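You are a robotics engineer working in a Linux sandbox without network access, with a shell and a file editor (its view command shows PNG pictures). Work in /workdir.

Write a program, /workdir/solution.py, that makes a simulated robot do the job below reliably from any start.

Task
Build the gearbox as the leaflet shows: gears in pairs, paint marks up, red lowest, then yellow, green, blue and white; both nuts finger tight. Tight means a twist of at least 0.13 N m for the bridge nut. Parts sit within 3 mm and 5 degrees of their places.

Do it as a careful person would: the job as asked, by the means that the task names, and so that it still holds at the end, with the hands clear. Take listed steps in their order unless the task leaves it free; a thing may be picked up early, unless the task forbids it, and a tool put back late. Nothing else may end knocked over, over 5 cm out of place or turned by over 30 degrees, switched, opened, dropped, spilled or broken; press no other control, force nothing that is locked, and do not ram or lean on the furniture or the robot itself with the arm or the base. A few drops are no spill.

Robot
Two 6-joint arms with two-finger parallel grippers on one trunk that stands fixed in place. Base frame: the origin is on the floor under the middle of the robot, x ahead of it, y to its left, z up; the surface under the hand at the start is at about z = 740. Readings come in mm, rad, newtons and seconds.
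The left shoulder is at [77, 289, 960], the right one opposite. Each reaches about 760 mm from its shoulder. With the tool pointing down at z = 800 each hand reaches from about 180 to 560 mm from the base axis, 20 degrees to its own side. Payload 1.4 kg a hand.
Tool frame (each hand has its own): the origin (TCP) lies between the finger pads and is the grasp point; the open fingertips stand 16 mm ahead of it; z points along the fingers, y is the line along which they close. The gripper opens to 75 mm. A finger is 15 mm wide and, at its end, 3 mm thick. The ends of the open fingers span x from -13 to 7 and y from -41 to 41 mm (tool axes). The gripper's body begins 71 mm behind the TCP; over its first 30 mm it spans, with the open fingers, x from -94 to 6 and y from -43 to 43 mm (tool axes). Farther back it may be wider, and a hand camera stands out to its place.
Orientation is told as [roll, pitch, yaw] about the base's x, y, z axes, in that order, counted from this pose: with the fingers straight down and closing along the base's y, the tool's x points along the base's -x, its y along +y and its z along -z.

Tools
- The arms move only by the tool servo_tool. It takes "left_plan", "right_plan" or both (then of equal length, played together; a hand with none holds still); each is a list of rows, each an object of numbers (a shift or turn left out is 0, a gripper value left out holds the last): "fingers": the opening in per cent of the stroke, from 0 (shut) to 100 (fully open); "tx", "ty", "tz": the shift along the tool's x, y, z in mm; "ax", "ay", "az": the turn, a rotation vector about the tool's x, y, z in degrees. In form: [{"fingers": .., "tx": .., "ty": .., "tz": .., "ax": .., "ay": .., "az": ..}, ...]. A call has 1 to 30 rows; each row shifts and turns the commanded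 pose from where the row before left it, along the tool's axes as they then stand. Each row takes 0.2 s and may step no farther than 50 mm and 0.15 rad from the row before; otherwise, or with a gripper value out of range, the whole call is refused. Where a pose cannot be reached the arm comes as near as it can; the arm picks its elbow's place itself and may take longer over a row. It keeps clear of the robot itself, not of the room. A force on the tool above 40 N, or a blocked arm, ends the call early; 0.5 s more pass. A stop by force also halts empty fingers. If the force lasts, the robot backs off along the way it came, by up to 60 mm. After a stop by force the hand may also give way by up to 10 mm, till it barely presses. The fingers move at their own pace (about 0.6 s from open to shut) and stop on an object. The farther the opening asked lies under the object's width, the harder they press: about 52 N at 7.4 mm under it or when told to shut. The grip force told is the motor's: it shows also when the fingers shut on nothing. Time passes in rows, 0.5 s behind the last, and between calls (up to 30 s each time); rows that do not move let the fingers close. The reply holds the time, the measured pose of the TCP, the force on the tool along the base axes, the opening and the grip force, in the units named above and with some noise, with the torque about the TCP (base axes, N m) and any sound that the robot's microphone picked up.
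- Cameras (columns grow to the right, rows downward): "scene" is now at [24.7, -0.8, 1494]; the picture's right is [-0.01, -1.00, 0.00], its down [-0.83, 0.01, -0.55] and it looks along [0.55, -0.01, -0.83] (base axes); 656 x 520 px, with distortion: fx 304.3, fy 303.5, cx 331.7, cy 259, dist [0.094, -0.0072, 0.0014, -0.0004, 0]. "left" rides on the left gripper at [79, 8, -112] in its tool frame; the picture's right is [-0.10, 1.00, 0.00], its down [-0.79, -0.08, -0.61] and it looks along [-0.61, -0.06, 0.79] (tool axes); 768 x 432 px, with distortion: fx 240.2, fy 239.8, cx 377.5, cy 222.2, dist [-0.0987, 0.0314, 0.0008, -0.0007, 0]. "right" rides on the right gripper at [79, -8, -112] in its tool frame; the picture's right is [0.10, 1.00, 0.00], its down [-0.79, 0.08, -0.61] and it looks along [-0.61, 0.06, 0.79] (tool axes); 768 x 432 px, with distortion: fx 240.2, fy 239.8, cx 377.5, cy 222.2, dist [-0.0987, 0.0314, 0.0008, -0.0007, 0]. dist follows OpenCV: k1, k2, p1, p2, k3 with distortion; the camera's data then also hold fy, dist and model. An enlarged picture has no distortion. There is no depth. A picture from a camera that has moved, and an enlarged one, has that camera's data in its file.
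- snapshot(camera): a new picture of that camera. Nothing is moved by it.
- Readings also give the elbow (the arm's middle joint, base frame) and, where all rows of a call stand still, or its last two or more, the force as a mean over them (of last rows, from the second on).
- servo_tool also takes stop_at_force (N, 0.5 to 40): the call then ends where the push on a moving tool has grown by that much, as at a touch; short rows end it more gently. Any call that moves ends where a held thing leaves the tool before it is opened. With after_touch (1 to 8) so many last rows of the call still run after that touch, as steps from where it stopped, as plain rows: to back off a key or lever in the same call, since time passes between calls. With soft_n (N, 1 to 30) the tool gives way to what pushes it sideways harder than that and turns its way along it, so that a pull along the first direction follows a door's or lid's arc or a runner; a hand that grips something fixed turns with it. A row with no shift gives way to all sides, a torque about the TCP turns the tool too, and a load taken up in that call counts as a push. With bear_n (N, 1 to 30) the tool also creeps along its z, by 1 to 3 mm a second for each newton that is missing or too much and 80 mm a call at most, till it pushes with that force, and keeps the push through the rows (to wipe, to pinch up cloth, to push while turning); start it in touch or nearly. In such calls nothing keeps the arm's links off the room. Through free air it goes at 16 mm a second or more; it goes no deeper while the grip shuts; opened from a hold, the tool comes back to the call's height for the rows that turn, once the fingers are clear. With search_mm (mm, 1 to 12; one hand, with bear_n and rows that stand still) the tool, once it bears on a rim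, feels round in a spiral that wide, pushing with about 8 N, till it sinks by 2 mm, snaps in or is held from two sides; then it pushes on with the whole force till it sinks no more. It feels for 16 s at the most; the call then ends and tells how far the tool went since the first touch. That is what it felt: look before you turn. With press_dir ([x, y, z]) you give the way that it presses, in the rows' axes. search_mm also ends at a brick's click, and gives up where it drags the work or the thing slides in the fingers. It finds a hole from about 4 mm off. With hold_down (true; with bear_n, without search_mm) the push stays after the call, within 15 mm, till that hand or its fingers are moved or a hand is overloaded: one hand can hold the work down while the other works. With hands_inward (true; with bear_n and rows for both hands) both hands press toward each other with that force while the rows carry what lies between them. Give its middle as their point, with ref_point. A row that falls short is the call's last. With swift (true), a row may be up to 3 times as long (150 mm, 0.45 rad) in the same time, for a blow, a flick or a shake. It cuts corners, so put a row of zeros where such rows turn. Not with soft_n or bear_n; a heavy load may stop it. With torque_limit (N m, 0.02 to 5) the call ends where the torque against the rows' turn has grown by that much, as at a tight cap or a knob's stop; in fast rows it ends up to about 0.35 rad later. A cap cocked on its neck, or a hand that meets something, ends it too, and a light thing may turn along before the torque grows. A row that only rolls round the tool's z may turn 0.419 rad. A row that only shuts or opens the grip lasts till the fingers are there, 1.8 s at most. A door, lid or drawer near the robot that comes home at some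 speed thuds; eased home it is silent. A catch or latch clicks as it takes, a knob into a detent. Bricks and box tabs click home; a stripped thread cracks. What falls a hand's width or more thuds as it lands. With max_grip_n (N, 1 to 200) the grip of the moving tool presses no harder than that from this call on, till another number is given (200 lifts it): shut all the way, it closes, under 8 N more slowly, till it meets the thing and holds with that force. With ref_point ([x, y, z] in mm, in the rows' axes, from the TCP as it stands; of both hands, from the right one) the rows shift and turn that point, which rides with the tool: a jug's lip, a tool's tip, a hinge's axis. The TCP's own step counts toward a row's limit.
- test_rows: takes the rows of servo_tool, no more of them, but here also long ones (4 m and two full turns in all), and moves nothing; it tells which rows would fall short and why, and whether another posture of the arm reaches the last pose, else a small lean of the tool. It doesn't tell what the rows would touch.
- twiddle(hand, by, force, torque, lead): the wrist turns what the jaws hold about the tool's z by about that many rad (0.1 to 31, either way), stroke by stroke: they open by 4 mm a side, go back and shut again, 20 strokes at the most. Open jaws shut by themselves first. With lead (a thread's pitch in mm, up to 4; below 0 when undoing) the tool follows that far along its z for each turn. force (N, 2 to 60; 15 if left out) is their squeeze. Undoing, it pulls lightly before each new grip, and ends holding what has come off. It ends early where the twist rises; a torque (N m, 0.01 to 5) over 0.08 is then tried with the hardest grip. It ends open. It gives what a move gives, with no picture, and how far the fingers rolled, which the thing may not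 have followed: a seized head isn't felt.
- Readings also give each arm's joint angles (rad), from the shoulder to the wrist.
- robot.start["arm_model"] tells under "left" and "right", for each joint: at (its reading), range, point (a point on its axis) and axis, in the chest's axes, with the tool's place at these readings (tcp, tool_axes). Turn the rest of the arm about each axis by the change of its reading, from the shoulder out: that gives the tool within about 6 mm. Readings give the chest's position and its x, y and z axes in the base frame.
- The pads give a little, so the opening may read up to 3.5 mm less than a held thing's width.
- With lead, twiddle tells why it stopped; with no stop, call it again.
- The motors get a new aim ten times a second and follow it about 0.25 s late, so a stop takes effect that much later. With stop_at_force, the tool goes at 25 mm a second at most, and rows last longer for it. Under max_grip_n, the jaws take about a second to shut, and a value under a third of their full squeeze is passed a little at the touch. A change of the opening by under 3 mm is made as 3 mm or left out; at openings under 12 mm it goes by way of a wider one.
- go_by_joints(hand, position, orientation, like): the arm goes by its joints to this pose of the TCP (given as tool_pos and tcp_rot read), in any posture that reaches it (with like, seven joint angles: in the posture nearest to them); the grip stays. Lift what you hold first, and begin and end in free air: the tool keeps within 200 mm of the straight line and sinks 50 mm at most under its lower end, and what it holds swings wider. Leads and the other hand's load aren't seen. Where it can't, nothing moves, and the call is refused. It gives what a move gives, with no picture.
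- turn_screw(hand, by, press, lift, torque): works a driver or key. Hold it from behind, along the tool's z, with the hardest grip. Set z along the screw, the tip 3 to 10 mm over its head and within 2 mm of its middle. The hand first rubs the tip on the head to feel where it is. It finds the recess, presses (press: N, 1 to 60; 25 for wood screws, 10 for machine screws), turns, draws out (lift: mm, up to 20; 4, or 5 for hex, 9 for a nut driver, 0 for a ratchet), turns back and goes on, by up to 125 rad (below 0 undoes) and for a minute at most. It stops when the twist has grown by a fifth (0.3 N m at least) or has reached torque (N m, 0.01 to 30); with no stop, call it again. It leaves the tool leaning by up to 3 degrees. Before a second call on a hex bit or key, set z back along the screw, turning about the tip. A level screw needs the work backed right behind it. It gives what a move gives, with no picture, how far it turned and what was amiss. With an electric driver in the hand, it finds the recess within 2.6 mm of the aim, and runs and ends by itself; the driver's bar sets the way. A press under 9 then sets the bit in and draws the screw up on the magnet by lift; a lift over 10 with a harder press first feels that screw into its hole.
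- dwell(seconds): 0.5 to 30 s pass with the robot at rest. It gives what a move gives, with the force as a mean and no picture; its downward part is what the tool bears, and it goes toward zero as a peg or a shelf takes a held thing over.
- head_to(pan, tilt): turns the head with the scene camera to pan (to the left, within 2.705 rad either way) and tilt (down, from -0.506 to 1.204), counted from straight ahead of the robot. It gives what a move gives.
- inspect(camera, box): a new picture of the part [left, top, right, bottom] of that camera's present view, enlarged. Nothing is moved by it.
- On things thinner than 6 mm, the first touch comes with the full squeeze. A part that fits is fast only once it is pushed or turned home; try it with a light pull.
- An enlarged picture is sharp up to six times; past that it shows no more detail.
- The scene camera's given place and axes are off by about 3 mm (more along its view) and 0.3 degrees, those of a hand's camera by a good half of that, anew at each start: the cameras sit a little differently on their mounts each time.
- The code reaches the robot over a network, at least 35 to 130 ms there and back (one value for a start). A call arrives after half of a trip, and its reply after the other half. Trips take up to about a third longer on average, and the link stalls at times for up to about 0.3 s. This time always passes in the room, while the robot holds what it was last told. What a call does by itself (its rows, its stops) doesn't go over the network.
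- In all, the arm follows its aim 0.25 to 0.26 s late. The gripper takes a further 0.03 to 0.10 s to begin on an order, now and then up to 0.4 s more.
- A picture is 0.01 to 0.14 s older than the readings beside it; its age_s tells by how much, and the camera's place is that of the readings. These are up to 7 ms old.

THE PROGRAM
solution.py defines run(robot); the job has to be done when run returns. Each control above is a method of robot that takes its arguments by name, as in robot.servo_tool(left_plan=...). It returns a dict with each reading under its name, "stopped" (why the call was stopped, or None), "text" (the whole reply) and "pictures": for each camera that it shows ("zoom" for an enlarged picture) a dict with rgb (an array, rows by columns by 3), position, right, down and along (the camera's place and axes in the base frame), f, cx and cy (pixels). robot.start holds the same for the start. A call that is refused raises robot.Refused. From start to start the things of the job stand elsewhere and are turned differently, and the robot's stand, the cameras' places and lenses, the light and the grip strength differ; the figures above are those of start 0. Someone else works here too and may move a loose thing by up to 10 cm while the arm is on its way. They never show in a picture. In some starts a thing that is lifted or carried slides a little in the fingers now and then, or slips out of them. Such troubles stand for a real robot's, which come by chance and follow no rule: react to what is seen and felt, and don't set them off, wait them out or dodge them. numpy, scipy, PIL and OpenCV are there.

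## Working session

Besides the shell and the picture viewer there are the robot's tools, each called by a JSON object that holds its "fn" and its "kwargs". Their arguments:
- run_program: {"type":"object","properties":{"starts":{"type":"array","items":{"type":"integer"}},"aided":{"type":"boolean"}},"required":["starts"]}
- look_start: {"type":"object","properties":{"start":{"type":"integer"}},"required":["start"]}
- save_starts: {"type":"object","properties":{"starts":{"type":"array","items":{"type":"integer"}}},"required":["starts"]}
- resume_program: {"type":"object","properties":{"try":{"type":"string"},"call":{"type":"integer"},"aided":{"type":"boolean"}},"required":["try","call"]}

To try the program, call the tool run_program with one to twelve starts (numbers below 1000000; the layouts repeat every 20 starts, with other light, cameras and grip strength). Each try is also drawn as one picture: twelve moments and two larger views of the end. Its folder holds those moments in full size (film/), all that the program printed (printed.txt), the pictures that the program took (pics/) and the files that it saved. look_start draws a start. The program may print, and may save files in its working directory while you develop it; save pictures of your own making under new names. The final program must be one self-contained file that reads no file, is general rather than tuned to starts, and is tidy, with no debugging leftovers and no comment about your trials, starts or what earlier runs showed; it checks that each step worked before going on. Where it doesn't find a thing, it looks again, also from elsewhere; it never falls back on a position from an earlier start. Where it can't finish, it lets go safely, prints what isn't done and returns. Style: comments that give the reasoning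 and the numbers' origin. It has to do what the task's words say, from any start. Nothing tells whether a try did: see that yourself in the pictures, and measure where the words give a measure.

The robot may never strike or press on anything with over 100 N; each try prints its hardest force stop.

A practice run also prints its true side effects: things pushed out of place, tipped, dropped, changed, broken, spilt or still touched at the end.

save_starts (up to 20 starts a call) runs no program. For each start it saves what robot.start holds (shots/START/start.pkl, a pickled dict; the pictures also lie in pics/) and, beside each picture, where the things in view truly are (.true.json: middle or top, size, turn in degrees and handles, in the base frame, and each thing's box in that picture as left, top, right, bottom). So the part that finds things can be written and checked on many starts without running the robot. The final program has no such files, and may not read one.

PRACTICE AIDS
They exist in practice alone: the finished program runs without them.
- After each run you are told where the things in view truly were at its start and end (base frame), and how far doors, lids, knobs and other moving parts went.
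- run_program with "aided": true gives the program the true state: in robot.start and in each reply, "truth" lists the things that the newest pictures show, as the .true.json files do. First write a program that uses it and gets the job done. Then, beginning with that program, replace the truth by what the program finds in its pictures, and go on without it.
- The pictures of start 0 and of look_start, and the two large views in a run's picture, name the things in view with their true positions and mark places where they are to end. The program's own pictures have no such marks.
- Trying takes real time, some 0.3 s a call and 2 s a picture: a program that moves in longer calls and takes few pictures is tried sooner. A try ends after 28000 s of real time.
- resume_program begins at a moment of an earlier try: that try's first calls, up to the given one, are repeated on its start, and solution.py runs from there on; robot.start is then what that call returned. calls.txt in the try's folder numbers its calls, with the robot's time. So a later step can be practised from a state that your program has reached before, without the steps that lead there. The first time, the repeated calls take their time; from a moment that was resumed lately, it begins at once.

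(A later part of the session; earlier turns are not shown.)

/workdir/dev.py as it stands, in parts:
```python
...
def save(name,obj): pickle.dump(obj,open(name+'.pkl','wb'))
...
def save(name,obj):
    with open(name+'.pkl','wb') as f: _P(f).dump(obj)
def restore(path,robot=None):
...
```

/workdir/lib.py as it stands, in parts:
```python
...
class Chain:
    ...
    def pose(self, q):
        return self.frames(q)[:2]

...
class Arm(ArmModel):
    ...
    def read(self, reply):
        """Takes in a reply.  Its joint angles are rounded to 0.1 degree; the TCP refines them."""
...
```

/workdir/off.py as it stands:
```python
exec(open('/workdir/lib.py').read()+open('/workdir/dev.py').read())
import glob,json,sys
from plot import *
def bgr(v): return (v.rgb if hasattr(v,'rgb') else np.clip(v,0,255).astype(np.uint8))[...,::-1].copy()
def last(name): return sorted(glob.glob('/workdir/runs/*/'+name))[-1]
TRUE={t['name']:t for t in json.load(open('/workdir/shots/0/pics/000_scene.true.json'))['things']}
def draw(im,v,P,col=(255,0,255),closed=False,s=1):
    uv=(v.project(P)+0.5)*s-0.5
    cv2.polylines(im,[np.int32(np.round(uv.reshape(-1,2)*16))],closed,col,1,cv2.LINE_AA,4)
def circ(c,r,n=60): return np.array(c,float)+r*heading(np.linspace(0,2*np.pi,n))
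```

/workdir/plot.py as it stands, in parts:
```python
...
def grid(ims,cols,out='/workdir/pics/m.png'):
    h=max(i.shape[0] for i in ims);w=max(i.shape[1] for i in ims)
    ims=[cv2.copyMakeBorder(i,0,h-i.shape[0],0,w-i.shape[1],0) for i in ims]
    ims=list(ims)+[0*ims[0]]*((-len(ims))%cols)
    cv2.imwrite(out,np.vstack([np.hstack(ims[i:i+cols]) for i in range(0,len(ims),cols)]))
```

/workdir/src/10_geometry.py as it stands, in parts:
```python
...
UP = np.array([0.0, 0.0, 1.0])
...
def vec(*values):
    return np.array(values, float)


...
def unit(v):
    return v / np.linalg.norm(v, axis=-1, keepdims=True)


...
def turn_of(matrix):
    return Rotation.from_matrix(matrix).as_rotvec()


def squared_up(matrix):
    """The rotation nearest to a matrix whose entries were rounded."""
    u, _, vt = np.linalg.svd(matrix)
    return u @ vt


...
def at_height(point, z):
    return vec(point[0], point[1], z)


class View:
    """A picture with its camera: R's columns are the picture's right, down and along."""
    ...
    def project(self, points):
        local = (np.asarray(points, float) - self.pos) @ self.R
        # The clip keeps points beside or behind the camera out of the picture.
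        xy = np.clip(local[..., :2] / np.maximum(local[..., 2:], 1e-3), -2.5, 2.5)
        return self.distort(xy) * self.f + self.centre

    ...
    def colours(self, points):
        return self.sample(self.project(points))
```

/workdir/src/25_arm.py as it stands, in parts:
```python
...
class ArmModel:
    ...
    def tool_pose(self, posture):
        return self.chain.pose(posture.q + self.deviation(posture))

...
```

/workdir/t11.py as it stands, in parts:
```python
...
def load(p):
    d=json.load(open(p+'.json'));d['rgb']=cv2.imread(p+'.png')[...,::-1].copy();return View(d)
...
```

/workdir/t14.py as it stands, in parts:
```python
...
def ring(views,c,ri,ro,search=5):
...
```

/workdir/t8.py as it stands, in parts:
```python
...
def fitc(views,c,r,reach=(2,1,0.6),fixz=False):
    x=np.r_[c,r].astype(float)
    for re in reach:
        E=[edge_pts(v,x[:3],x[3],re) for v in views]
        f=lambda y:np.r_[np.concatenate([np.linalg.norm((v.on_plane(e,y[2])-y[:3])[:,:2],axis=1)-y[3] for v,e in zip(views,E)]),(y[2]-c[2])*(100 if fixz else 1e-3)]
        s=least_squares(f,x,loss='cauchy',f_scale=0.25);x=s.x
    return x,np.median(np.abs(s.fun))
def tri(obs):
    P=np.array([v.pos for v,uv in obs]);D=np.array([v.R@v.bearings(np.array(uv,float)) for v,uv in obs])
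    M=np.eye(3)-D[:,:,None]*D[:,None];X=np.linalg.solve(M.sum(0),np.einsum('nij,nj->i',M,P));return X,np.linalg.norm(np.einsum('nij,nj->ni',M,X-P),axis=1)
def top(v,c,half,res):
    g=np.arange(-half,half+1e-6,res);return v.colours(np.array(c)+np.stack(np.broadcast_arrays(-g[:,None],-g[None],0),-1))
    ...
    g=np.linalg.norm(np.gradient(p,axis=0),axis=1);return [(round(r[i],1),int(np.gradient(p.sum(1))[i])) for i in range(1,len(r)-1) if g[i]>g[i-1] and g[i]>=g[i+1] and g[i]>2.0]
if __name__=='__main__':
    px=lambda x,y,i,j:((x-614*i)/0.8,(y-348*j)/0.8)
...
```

View /workdir/pics/m.png

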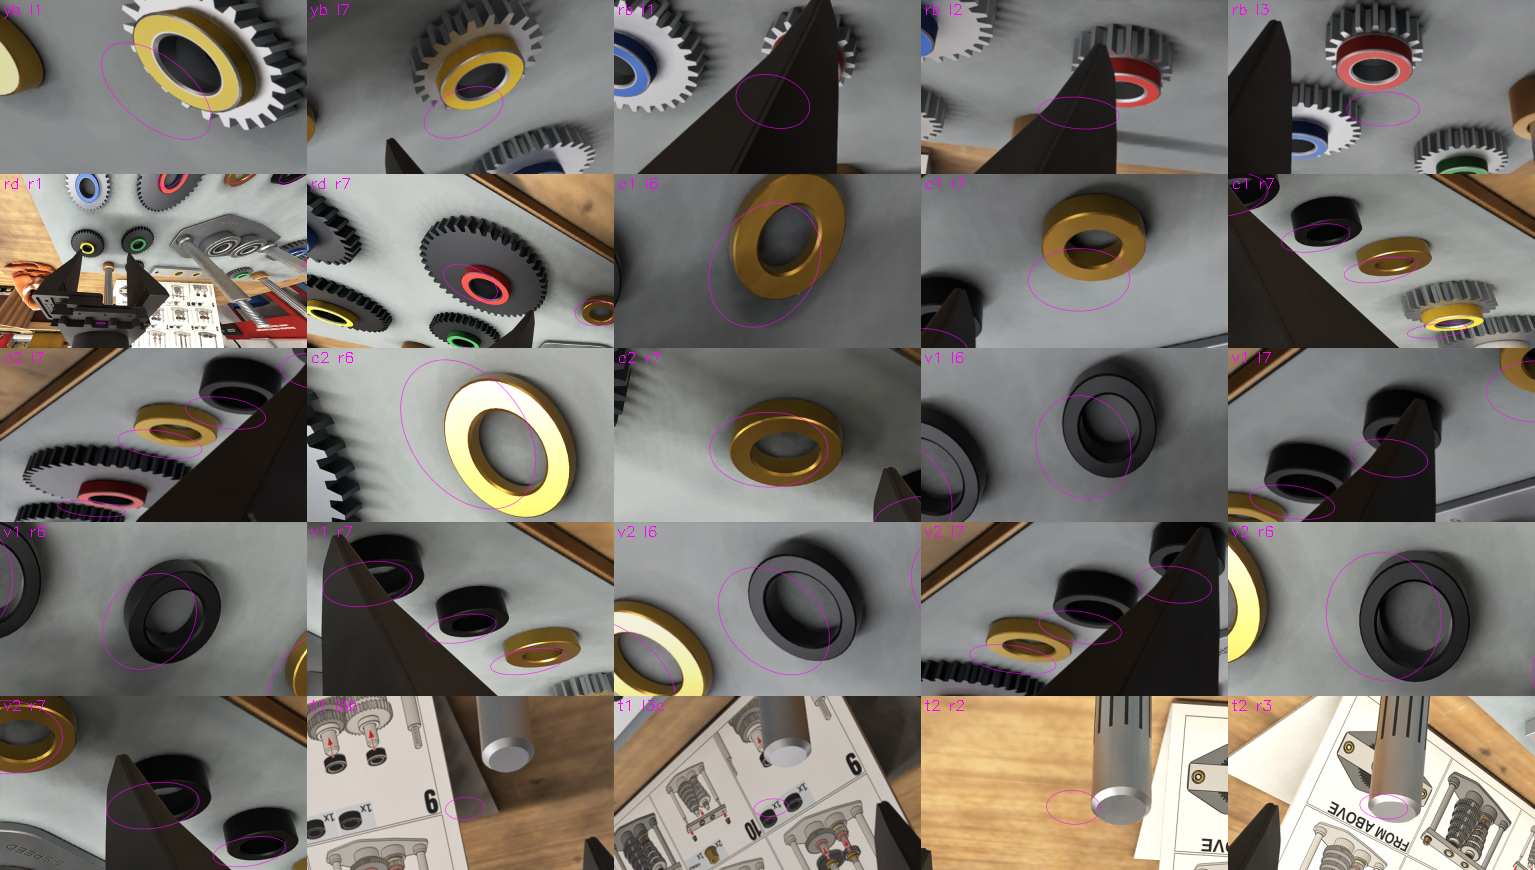

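```bash
cd /workdir && cat > t16.py <<'E'
from t8 import *
V=restore('runs/011_start18/views.pkl')
def px(x,y): return ((x%307.2)/0.4,(y%174)/0.4)
O=dict(yb=dict(l1=(194,62),l7=(481,76)),rb=dict(l2=(1125,92),l3=(1374,70)),c1=dict(l6=(788,232),l7=(1093,246),r7=(1394,261)),c2=dict(l7=(175,431),r6=(509,446),r7=(785,455)),
 v1=dict(l6=(1109,427),r6=(175,617),r7=(472,624)),v2=dict(l6=(805,611),l7=(1093,611),r6=(1414,622)),t1=dict(l3b=(506,759),l3c=(785,755)),t2=dict(r2=(1121,807),r3=(1393,808)))
T=dict(yb=(375,150,771),rb=(495,240,771),c1=(360,65,760),c2=(360,-125,760),v1=(355,0,764),v2=(355,-60,764),t1=(590,225,907),t2=(590,-295,907))
for n in O:
    X,r=tri([(V[n][t],px(*p)) for t,p in O[n].items()]);print(n,X,X-T[n],r)
E
python t16.py; python - <<'E'
exec(open('/workdir/off.py').read())
for s in range(20):
    st=pickle.load(open(f'/workdir/shots/{s}/start.pkl','rb'));v=View(st['pictures']['scene'])
    T=json.load(open(f'/workdir/shots/{s}/pics/000_scene.true.json'))['things']
    d=[v.project(vec(*t['centre']))-np.reshape(t['box'],(2,2)).mean(0)+0.5 for t in T if 'box' in t]
    print(s,np.median(d,0),st['chest position'],np.array(st['chest axes'])[0],[t['centre'] for t in T if 'bridge' in t['name'] or 'nut' in t['name']])
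E
```

```text
yb [368.04 160.59 762.27] [-6.96 10.59 -8.73] [0.14 0.14]
rb [484.49 254.37 762.99] [-10.51  14.37  -8.01] [0.45 0.45]
c1 [354.67  73.76 753.18] [-5.33  8.76 -6.82] [1.33 0.48 1.2 ]
c2 [ 361.32 -116.08  754.68] [ 1.32  8.92 -5.32] [0.55 0.84 1.32]
v1 [352.59   8.23 759.45] [-2.41  8.23 -4.55] [0.88 0.4  0.94]
v2 [354.4  -51.51 758.64] [-0.6   8.49 -5.36] [0.29 0.65 0.48]
t1 [582.76 241.19 896.15] [ -7.24  16.19 -10.85] [0.38 0.38]
t2 [ 603.46 -277.03  894.19] [ 13.46  17.97 -12.81] [0.02 0.02]
0 [ 1.98 -1.73] [0.0, 0.0, 960.0] [ 1. -0.  0.] []
1 [1.2  1.45] [0.1, 0.0, 959.8] [ 1. -0.  0.] []
2 [-1.16  1.04] [-0.1, -0.1, 960.1] [ 1. -0.  0.] []
3 [-0.14 -0.38] [-0.1, 0.1, 960.1] [ 1. -0.  0.] []
4 [-0.98  0.07] [0.0, 0.1, 960.1] [ 1. -0.  0.] []
5 [0.01 2.76] [-0.1, -0.1, 960.0] [ 1. -0.  0.] []
6 [-0.84 -3.03] [-0.2, 0.0, 959.9] [ 1. -0.  0.] []
7 [1.19 0.98] [0.1, -0.0, 960.0] [ 1. -0.  0.] []
8 [-0.96 -1.58] [-0.0, 0.1, 959.9] [ 1. -0.  0.] []
9 [-0.44  0.63] [0.3, 0.1, 959.8] [ 1. -0.  0.] []
10 [-0.09 -3.48] [0.1, 0.0, 960.0] [ 1. -0.  0.] []
11 [0.21 0.81] [-0.0, 0.0, 960.0] [ 1. -0.  0.] []
12 [1.15 0.38] [0.1, 0.1, 959.9] [ 1. -0.  0.] []
13 [ 1.33 -0.7 ] [-0.2, -0.1, 960.0] [ 1. -0.  0.] []
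14 [ 1.54 -1.42] [-0.2, 0.2, 960.0] [ 1. -0.  0.] []
15 [-2.16 -0.05] [0.0, -0.0, 960.2] [ 1. -0.  0.] []
16 [ 0.43 -0.33] [-0.1, 0.1, 959.9] [ 1. -0.  0.] []
17 [-0.19  1.22] [-0.0, -0.0, 960.0] [ 1. -0.  0.] []
18 [-1.89  0.33] [-0.1, -0.0, 960.0] [ 1. -0.  0.] []
19 [0.29 0.32] [-0.1, 0.1, 960.0] [ 1. -0.  0.] []
```

```bash
cd /workdir && cat >> t16.py <<'E'
A=np.array([tri([(V[n][t],px(*p)) for t,p in O[n].items()])[0] for n in O]);B=np.array([T[n] for n in O],float)
a,b=A.mean(0),B.mean(0);Rm=squared_up((B-b).T@(A-a));s=np.sum((B-b)*((A-a)@Rm.T))/np.sum((A-a)**2)
print('rot',np.degrees(turn_of(Rm)),'scale',s,'\nres',((A-a)@Rm.T+b-B).T)
f=lambda x:Rm@(x-a)+b
arms,shots,dev=restore('runs/011_start18/cal.pkl')
for arm in arms:
    print(arm.chain.points,arm.chain.axes[0],'shoulder',f(arm.chain.points[0])-arm.chain.points[0])
for arm,po,v in shots[::2]:
    p,R=arm.tool_pose(po);p0,R0=arm.chain.pose(po.q);print(arm.name,p0.round(),'true-read',f(p)-p0,np.degrees(turn_of(Rm@R@R0.T)),'cal-read',p-p0)
print('origin',f(vec(0,0,0)),f(vec(0,0,960)),f(vec(0,0,740)))
E
python t16.py | tail -n +9; python - <<'E'
import pickle
st=pickle.load(open('/workdir/shots/18/start.pkl','rb'));print(st['arm_model']['left']);print(st['text'][:1500])
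E
```

```text
rot [-0.07 -1.5  -2.12] scale 0.9988663722169374 
res [[ 0.77  0.56 -0.56 -0.99 -0.23 -0.62 -0.23  1.29]
 [ 1.16  0.57 -0.13 -0.09 -0.53 -0.3  -1.02  0.34]
 [-2.69  1.01 -1.06  0.74  1.19  0.47  0.7  -0.36]]
[[  60.   300.   919.1]
 [  77.3  310.   960. ]
 [  99.8  322.9 1222.7]
 [ 318.2  448.9 1229.4]
 [ 352.4  468.6 1155.4]
 [ 318.   449.3 1120.1]] [ 0.  0. -1.] shoulder [ 9.12  2.14 -2.17]
[[  60.  -300.   919.1]
 [  76.1 -311.9  960. ]
 [  96.3 -326.7 1222.8]
 [ 296.8 -474.8 1261.4]
 [ 329.1 -498.7 1187.8]
 [ 297.4 -475.8 1152.1]] [0. 0. 1.] shoulder [-13.11   2.55  -1.75]
left [329. 248. 998.] true-read [2.03 3.65 1.21] [-0.61  0.98 -3.59] cal-read [-3.33 11.21 -3.59]
left [478. 250. 996.] true-read [2.48 2.33 0.36] [ 0.17  0.01 -3.51] cal-read [-3.17 15.42 -8.33]
left [ 459.   60. 1001.] true-read [ 1.5   6.39 -2.25] [ 2.15  0.5  -3.6 ] cal-read [  2.86  18.87 -10.72]
left [350.  -1. 995.] true-read [ 0.26  7.36 -1.24] [ 1.48  1.23 -3.6 ] cal-read [ 3.82 15.78 -6.92]
left [ 260.  149. 1001.] true-read [2.36 4.58 0.57] [ 0.21  1.14 -3.76] cal-read [ 0.74  9.64 -2.58]
left [291. 119. 862.] true-read [ 2.01  7.44 -2.32] [ 2.18  0.62 -3.98] cal-read [-2.35 13.77 -6.28]
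left [296. 380. 899.] true-read [ 6.41 -2.42  0.29] [-1.6  -0.99 -3.62] cal-read [-6.21  4.06 -3.51]
right [ 330. -248.  999.] true-read [-0.63  1.66  0.61] [ 0.21 -3.74  3.73] cal-read [12.44  9.47 -4.94]
right [ 478. -250.  996.] true-read [0.26 0.19 6.26] [-1.2  -4.83  3.3 ] cal-read [13.39 13.54 -3.2 ]
right [ 459.  -59. 1001.] true-read [-2.36  5.18  5.98] [-0.82 -4.17  3.18] cal-read [ 3.63 17.58 -2.59]
right [350.   3. 995.] true-read [-5.39  8.21 -0.37] [ 0.64 -2.86  3.67] cal-read [-1.98 16.43 -5.91]
right [ 261. -150. 1001.] true-read [-2.59  8.51 -2.3 ] [ 1.44 -3.2   3.98] cal-read [ 6.65 13.65 -5.85]
right [ 292. -118.  862.] true-read [-1.9   7.48  4.17] [-0.24 -3.8   3.67] cal-read [ 2.69 13.84 -0.09]
right [ 298. -380.  899.] true-read [ 1.7  -4.    0.57] [-1.39 -4.9   3.77] cal-read [17.3   2.89 -4.42]
origin [22.07  3.04 -3.21] [ -3.     4.63 956.46] [  2.75   4.27 736.53]
{'at': [-0.52308, 0.09826, 0.0, 1.68616, 1.35682, 1.58336, -0.52063], 'range': [[-2.58309, 3.01942], [-1.53589, 2.05949], [0.0, 0.0], [0.03491, 3.05433], [-1.53589, 1.53589], [0.03491, 3.10669], [-2.05949, 2.05949]], 'point': [[60.0, 300.0, -40.9], [77.3, 310.0, 0.0], [77.3, 310.0, 0.0], [99.8, 322.9, 262.7], [318.2, 448.9, 269.4], [352.4, 468.6, 195.4], [318.0, 449.3, 160.1]], 'axis': [[0.0, 0.0, -1.0], [-0.4995, 0.8663, 0.0], [0.0, 0.0, 0.0], [-0.4995, 0.8663, 0.0], [-0.4995, 0.8663, 0.0], [0.8663, 0.4995, 0.0004], [0.0059, -0.0111, 0.9999]], 'slides': [False, False, False, False, False, False, False], 'tcp': [273.2, 450.6, 29.4], 'tool_axes': [[-1.0, -0.0024, 0.0059], [-0.0024, 0.9999, 0.0111], [-0.0059, 0.0111, -0.9999]]}
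clock: 0.0
left_tool_pos: [273.1, 450.5, 989.5]
left_tcp_rot: [0.011, 0.005, 0.002]
left_ft_force: [0.4, 0.4, -0.3]
left_torque: [-0.01, -0.01, -0.01]
left_finger_gap: 75.0
left_gripper_force: 0.0
left_joint angles: [-0.524, 0.098, 0.0, 1.686, 1.356, 1.583, -0.52]
left_elbow: [100.0, 322.9, 1223.0]
right_tool_pos: [253.7, -477.6, 1021.0]
right_tcp_rot: [-0.014, -0.002, -0.003]
right_ft_force: [0.1, -0.8, 0.7]
right_torque: [0.0, 0.02, 0.0]
right_finger_gap: 75.0
right_gripper_force: 0.1
right_joint angles: [-0.635, 0.094, 0.0, 1.562, 1.475, 1.581, -0.634]
right_elbow: [96.1, -327.1, 1223.0]
chest position: [-0.1, -0.0, 960.0]
chest axes: [[1.0, -0.0002, 0.0], [0.0002, 1.0, 0.0], [0.0, 0.0, 1.0]]
head pan, tilt: [-0.14, 0.89]
```

```bash
cd /workdir && cat > t17.py <<'E'
from t14 import *
exec(open('t16.py').read().split("for n in O:")[0].split("\n",2)[2])
A=np.array([tri([(V[n][t],px(*p)) for t,p in O[n].items()])[0] for n in O]);B=np.array([T[n] for n in O],float)
a,b=A.mean(0),B.mean(0);Rm=squared_up((B-b).T@(A-a))
for n in V:
    for v in V[n].values():
        v.pos=Rm@(v.pos-a)+b;v.R=Rm@v.R;v.hand=(Rm@(v.hand[0]-a)+b,Rm@v.hand[1],v.hand[2])
save('meas',V)
for n,tags,c,ri,ro in [('b1','l4 l5 l5b l6 l7 r4 r5',(480,7,783),12.4,17.2),('b2','l4 l5b l6 r4 r5 r6 r7',(480,-54,783),15,19.6),
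    ('yb','l1 l7',(375,150,771),10,14.5),('rb','l3 l2',(495,240,771),10,14.5),
    ('c1','l6 l7 r7',(360,65,760),9.5,16),('c2','l7 r6 r7',(360,-125,760),12,18.5),('v1','l6 r6 r7',(355,0,764),9.5,13.5),('v2','l6 l7 r6',(355,-60,764),12,16),
    ('br1','l4 l5 r4',(600,8,764),9.5,14),('br2','l4 r4 r6',(600,-54,764),12,16.5)]:
    print(n,c);ring([V[n][t] for t in tags.split()],vec(*c),ri,ro)
E
python t17.py
```

```text
b1 (480, 7, 783)
  X [475.28   7.31 783.49] res [1.1  0.63 0.49 0.57 0.44 0.5  0.52]
  r [[12.59, 12.68, 12.59, 12.6, 12.7, 12.5, 12.51], [17.38, 17.45, 17.39, 17.46, 17.53, 17.46, 17.48], [0.02, 0.01, 0.02, 0.02, 0.09, 0.02, 0.01]]
b2 (480, -54, 783)
  X [475.13 -54.57 783.76] res [0.77 0.43 0.85 0.63 0.15 0.73 0.49]
  r [[15.13, 15.06, 15.12, 14.99, 15.01, 15.01, 15.06], [19.91, 19.85, 19.96, 19.95, 19.97, 19.96, 20.01], [0.01, 0.02, 0.02, 0.01, 0.04, 0.02, 0.09]]
yb (375, 150, 771)
  X [376.36 150.64 770.98] res [0.04 0.04]
  r [[9.49, 9.82], [14.58, 14.66], [0.0, 0.19]]
rb (495, 240, 771)
  X [496.32 239.81 772.1 ] res [0.2 0.2]
  r [[9.91, 9.64], [14.65, 14.28], [0.39, 0.3]]
c1 (360, 65, 760)
  X [360.25  65.   760.66] res [0.61 0.56 0.64]
  r [[9.56, 9.62, 9.56], [16.31, 16.16, 15.99], [0.38, 0.02, 0.04]]
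c2 (360, -125, 760)
  X [ 360.   -125.02  761.52] res [0.55 0.61 0.16]
  r [[12.06, 12.04, 12.11], [18.68, 18.52, 18.59], [0.21, 0.02, 0.01]]
v1 (355, 0, 764)
  X [355.2   -0.36 765.49] res [0.63 0.71 0.14]
  r [[9.27, 9.29, 9.49], [13.66, 13.87, 13.49], [0.19, 0.57, 0.03]]
v2 (355, -60, 764)
  X [354.98 -60.2  765.27] res [0.57 0.21 0.74]
  r [[11.95, 12.06, 11.71], [16.2, 16.13, 16.39], [0.04, 0.16, 0.52]]
br1 (600, 8, 764)
  X [600.83   6.79 765.89] res [0.95 0.76 0.3 ]
  r [[9.15, 9.17, 9.24], [14.12, 14.18, 14.15], [0.3, 0.34, 0.43]]
br2 (600, -54, 764)
  X [601.09 -54.91 765.82] res [0.37 0.71 0.73]
  r [[11.7, 11.8, 11.78], [16.67, 16.7, 16.71], [0.33, 0.33, 0.55]]
```

```bash
cd /workdir && cat > t18.py <<'E'
from t8 import *
V=restore('meas.pkl')
def ortho(v,c,half,n=380):
    res=2*half/n;im=bgr(top(v,c,half,res))
    for k in np.arange(-100,100,5):
        i=int(round((half+k)/res));L=10 if k%10==0 else 5
        cv2.line(im,(i,0),(i,L),(255,0,255));cv2.line(im,(0,i),(L,i),(255,0,255))
    cv2.drawMarker(im,(n//2,n//2),(255,0,255),0,9);return im
def side(v,c,hw,z0,z1,res):
    d=v.pos-c;d[2]=0;u=unit(np.cross(UP,d));s=np.arange(-hw,hw,res);z=np.arange(z1,z0,-res)
    im=bgr(v.colours(at_height(c,0)+s[None,:,None]*u+z[:,None,None]*UP))
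    for k in np.arange(700,1000,5):
        i=int(round((z1-k)/res));cv2.line(im,(0,i),(10 if k%10==0 else 5,i),(255,0,255))
        if k%10==0: cv2.putText(im,str(k),(12,i+4),0,0.35,(255,0,255))
    for k in np.arange(-100,100,5):
        i=int(round((hw+k)/res));cv2.line(im,(i,0),(i,10 if k%10==0 else 5),(255,0,255))
    return im
if __name__=='__main__':
    ims=[ortho(V['yb']['l1'],vec(376.3,150.6,764),30),ortho(V['rb']['l3'],vec(496.3,239.8,765),30),ortho(V['rd']['r7'],vec(375,-225,764.5),50),ortho(V['b1']['l6'],vec(475.3,7.3,783.5),30),
      ortho(V['n1']['l1'],vec(490,315,766),15),ortho(V['n1']['l3'],vec(490,315,766),15),ortho(V['br1']['l4'],vec(601,50,765.8),50),ortho(V['br2']['r4'],vec(601,-110,765.8),50),
      side(V['s1']['r4'],vec(475,70,0),19,900,938,0.1),side(V['s2']['l4'],vec(475,-130,0),19,900,938,0.1),side(V['t1']['l3b'],vec(590,225,0),19,880,918,0.1),side(V['n1']['l2'],vec(490,315,0),19,740,778,0.1)]
    grid(ims,4)
E
python t18.py
```

```text
(no output)
```

View /workdir/pics/m.png

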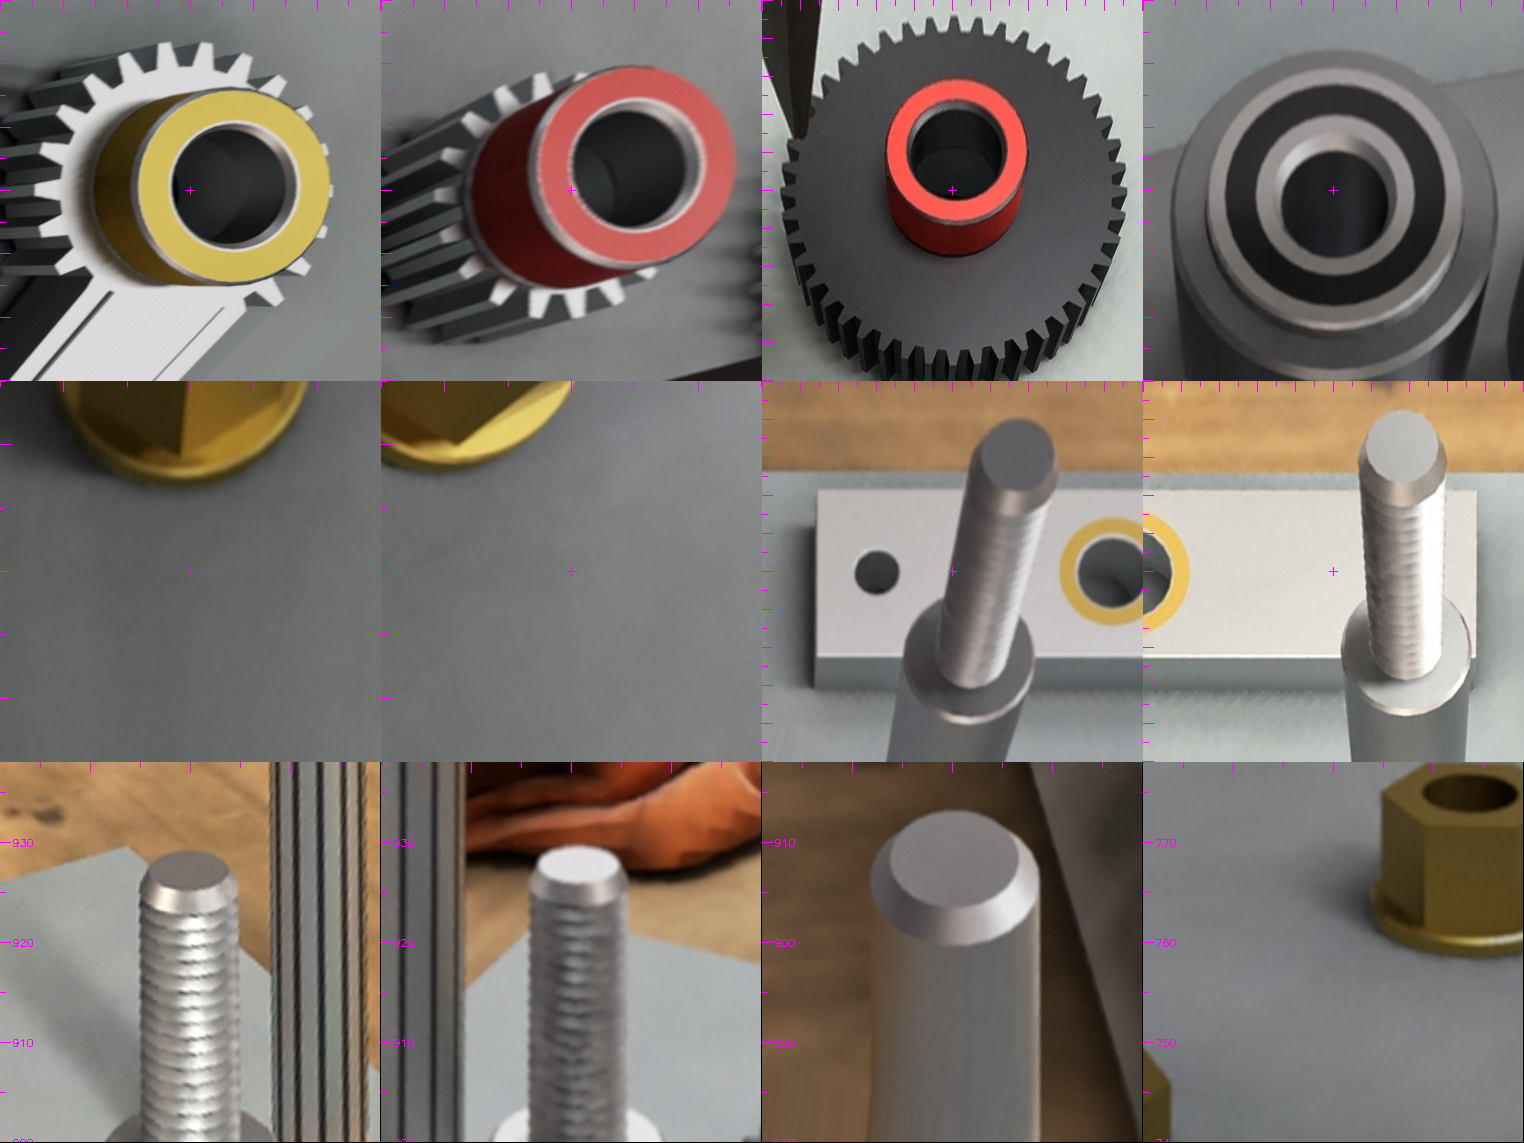

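```bash
cd /workdir && cat > t19.py <<'E'
from t18 import *
def px(x,y): return ((x%384)*2,(y%218)*2)
X,r=tri([(V['n1']['l1'],px(198,139)),(V['n1']['l2'],px(555,123)),(V['n1']['l3'],px(996,131))]);print(X,r)
x,e=fitc([V['n1'][t] for t in ('l1','l2','l3')],X,5,(1,.6,.4));print(x,e);X=x[:3]
for c in (vec(475,70,927),vec(475,-130,927)):
    n='s1' if c[1]>0 else 's2'
    print(fitc([V[n][t] for t in ('l4','r4')],c,4,(.7,.5,.4)),fitc([V[n][t] for t in ('l4','r4')],c-26*UP,9,(1.5,1,.5,.4)))
print(fitc(list(V['t1'].values()),vec(590,225,908),6.4,(1,.6,.4)),fitc(list(V['t2'].values()),vec(589,-295,907),9,(1.5,1,.6,.4)))
ims=[ortho(V['n1']['l1'],X,15),ortho(V['n1']['l3'],X,15),side(V['n1']['l2'],X,19,740,778,0.1),ortho(V['n1']['l3'],X-14*UP,15),
 side(V['s1']['r4'],vec(475,70,0),19,880,918,0.1),side(V['b1']['l7'],vec(475,7,0),38,740,816,0.2),side(V['u1']['l3'],vec(590,225,0),30,735,795,0.16),side(V['br1']['l6'],vec(579,30,0),19,740,778,0.1)]
grid(ims,4)
E
python t19.py
```

```text
[517.12 314.93 765.46] [0.29 0.46 0.45]
[517.25 314.92 765.73   5.25] 0.06328021955551755
(array([475.11,  70.53, 926.95,   4.01]), np.float64(0.04670763177926163)) (array([475.04,  70.07, 899.96,   9.38]), np.float64(0.20971590241686489))
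(array([ 474.83, -130.65,  927.08,    4.05]), np.float64(0.05618392169997133)) (array([ 474.67, -130.91,  899.51,    8.78]), np.float64(0.13373423309552113))
(array([590.37, 224.74, 908.31,   6.52]), np.float64(0.0725683151861034)) (array([ 588.44, -295.2 ,  907.08,    9.61]), np.float64(0.16400217191661248))
```

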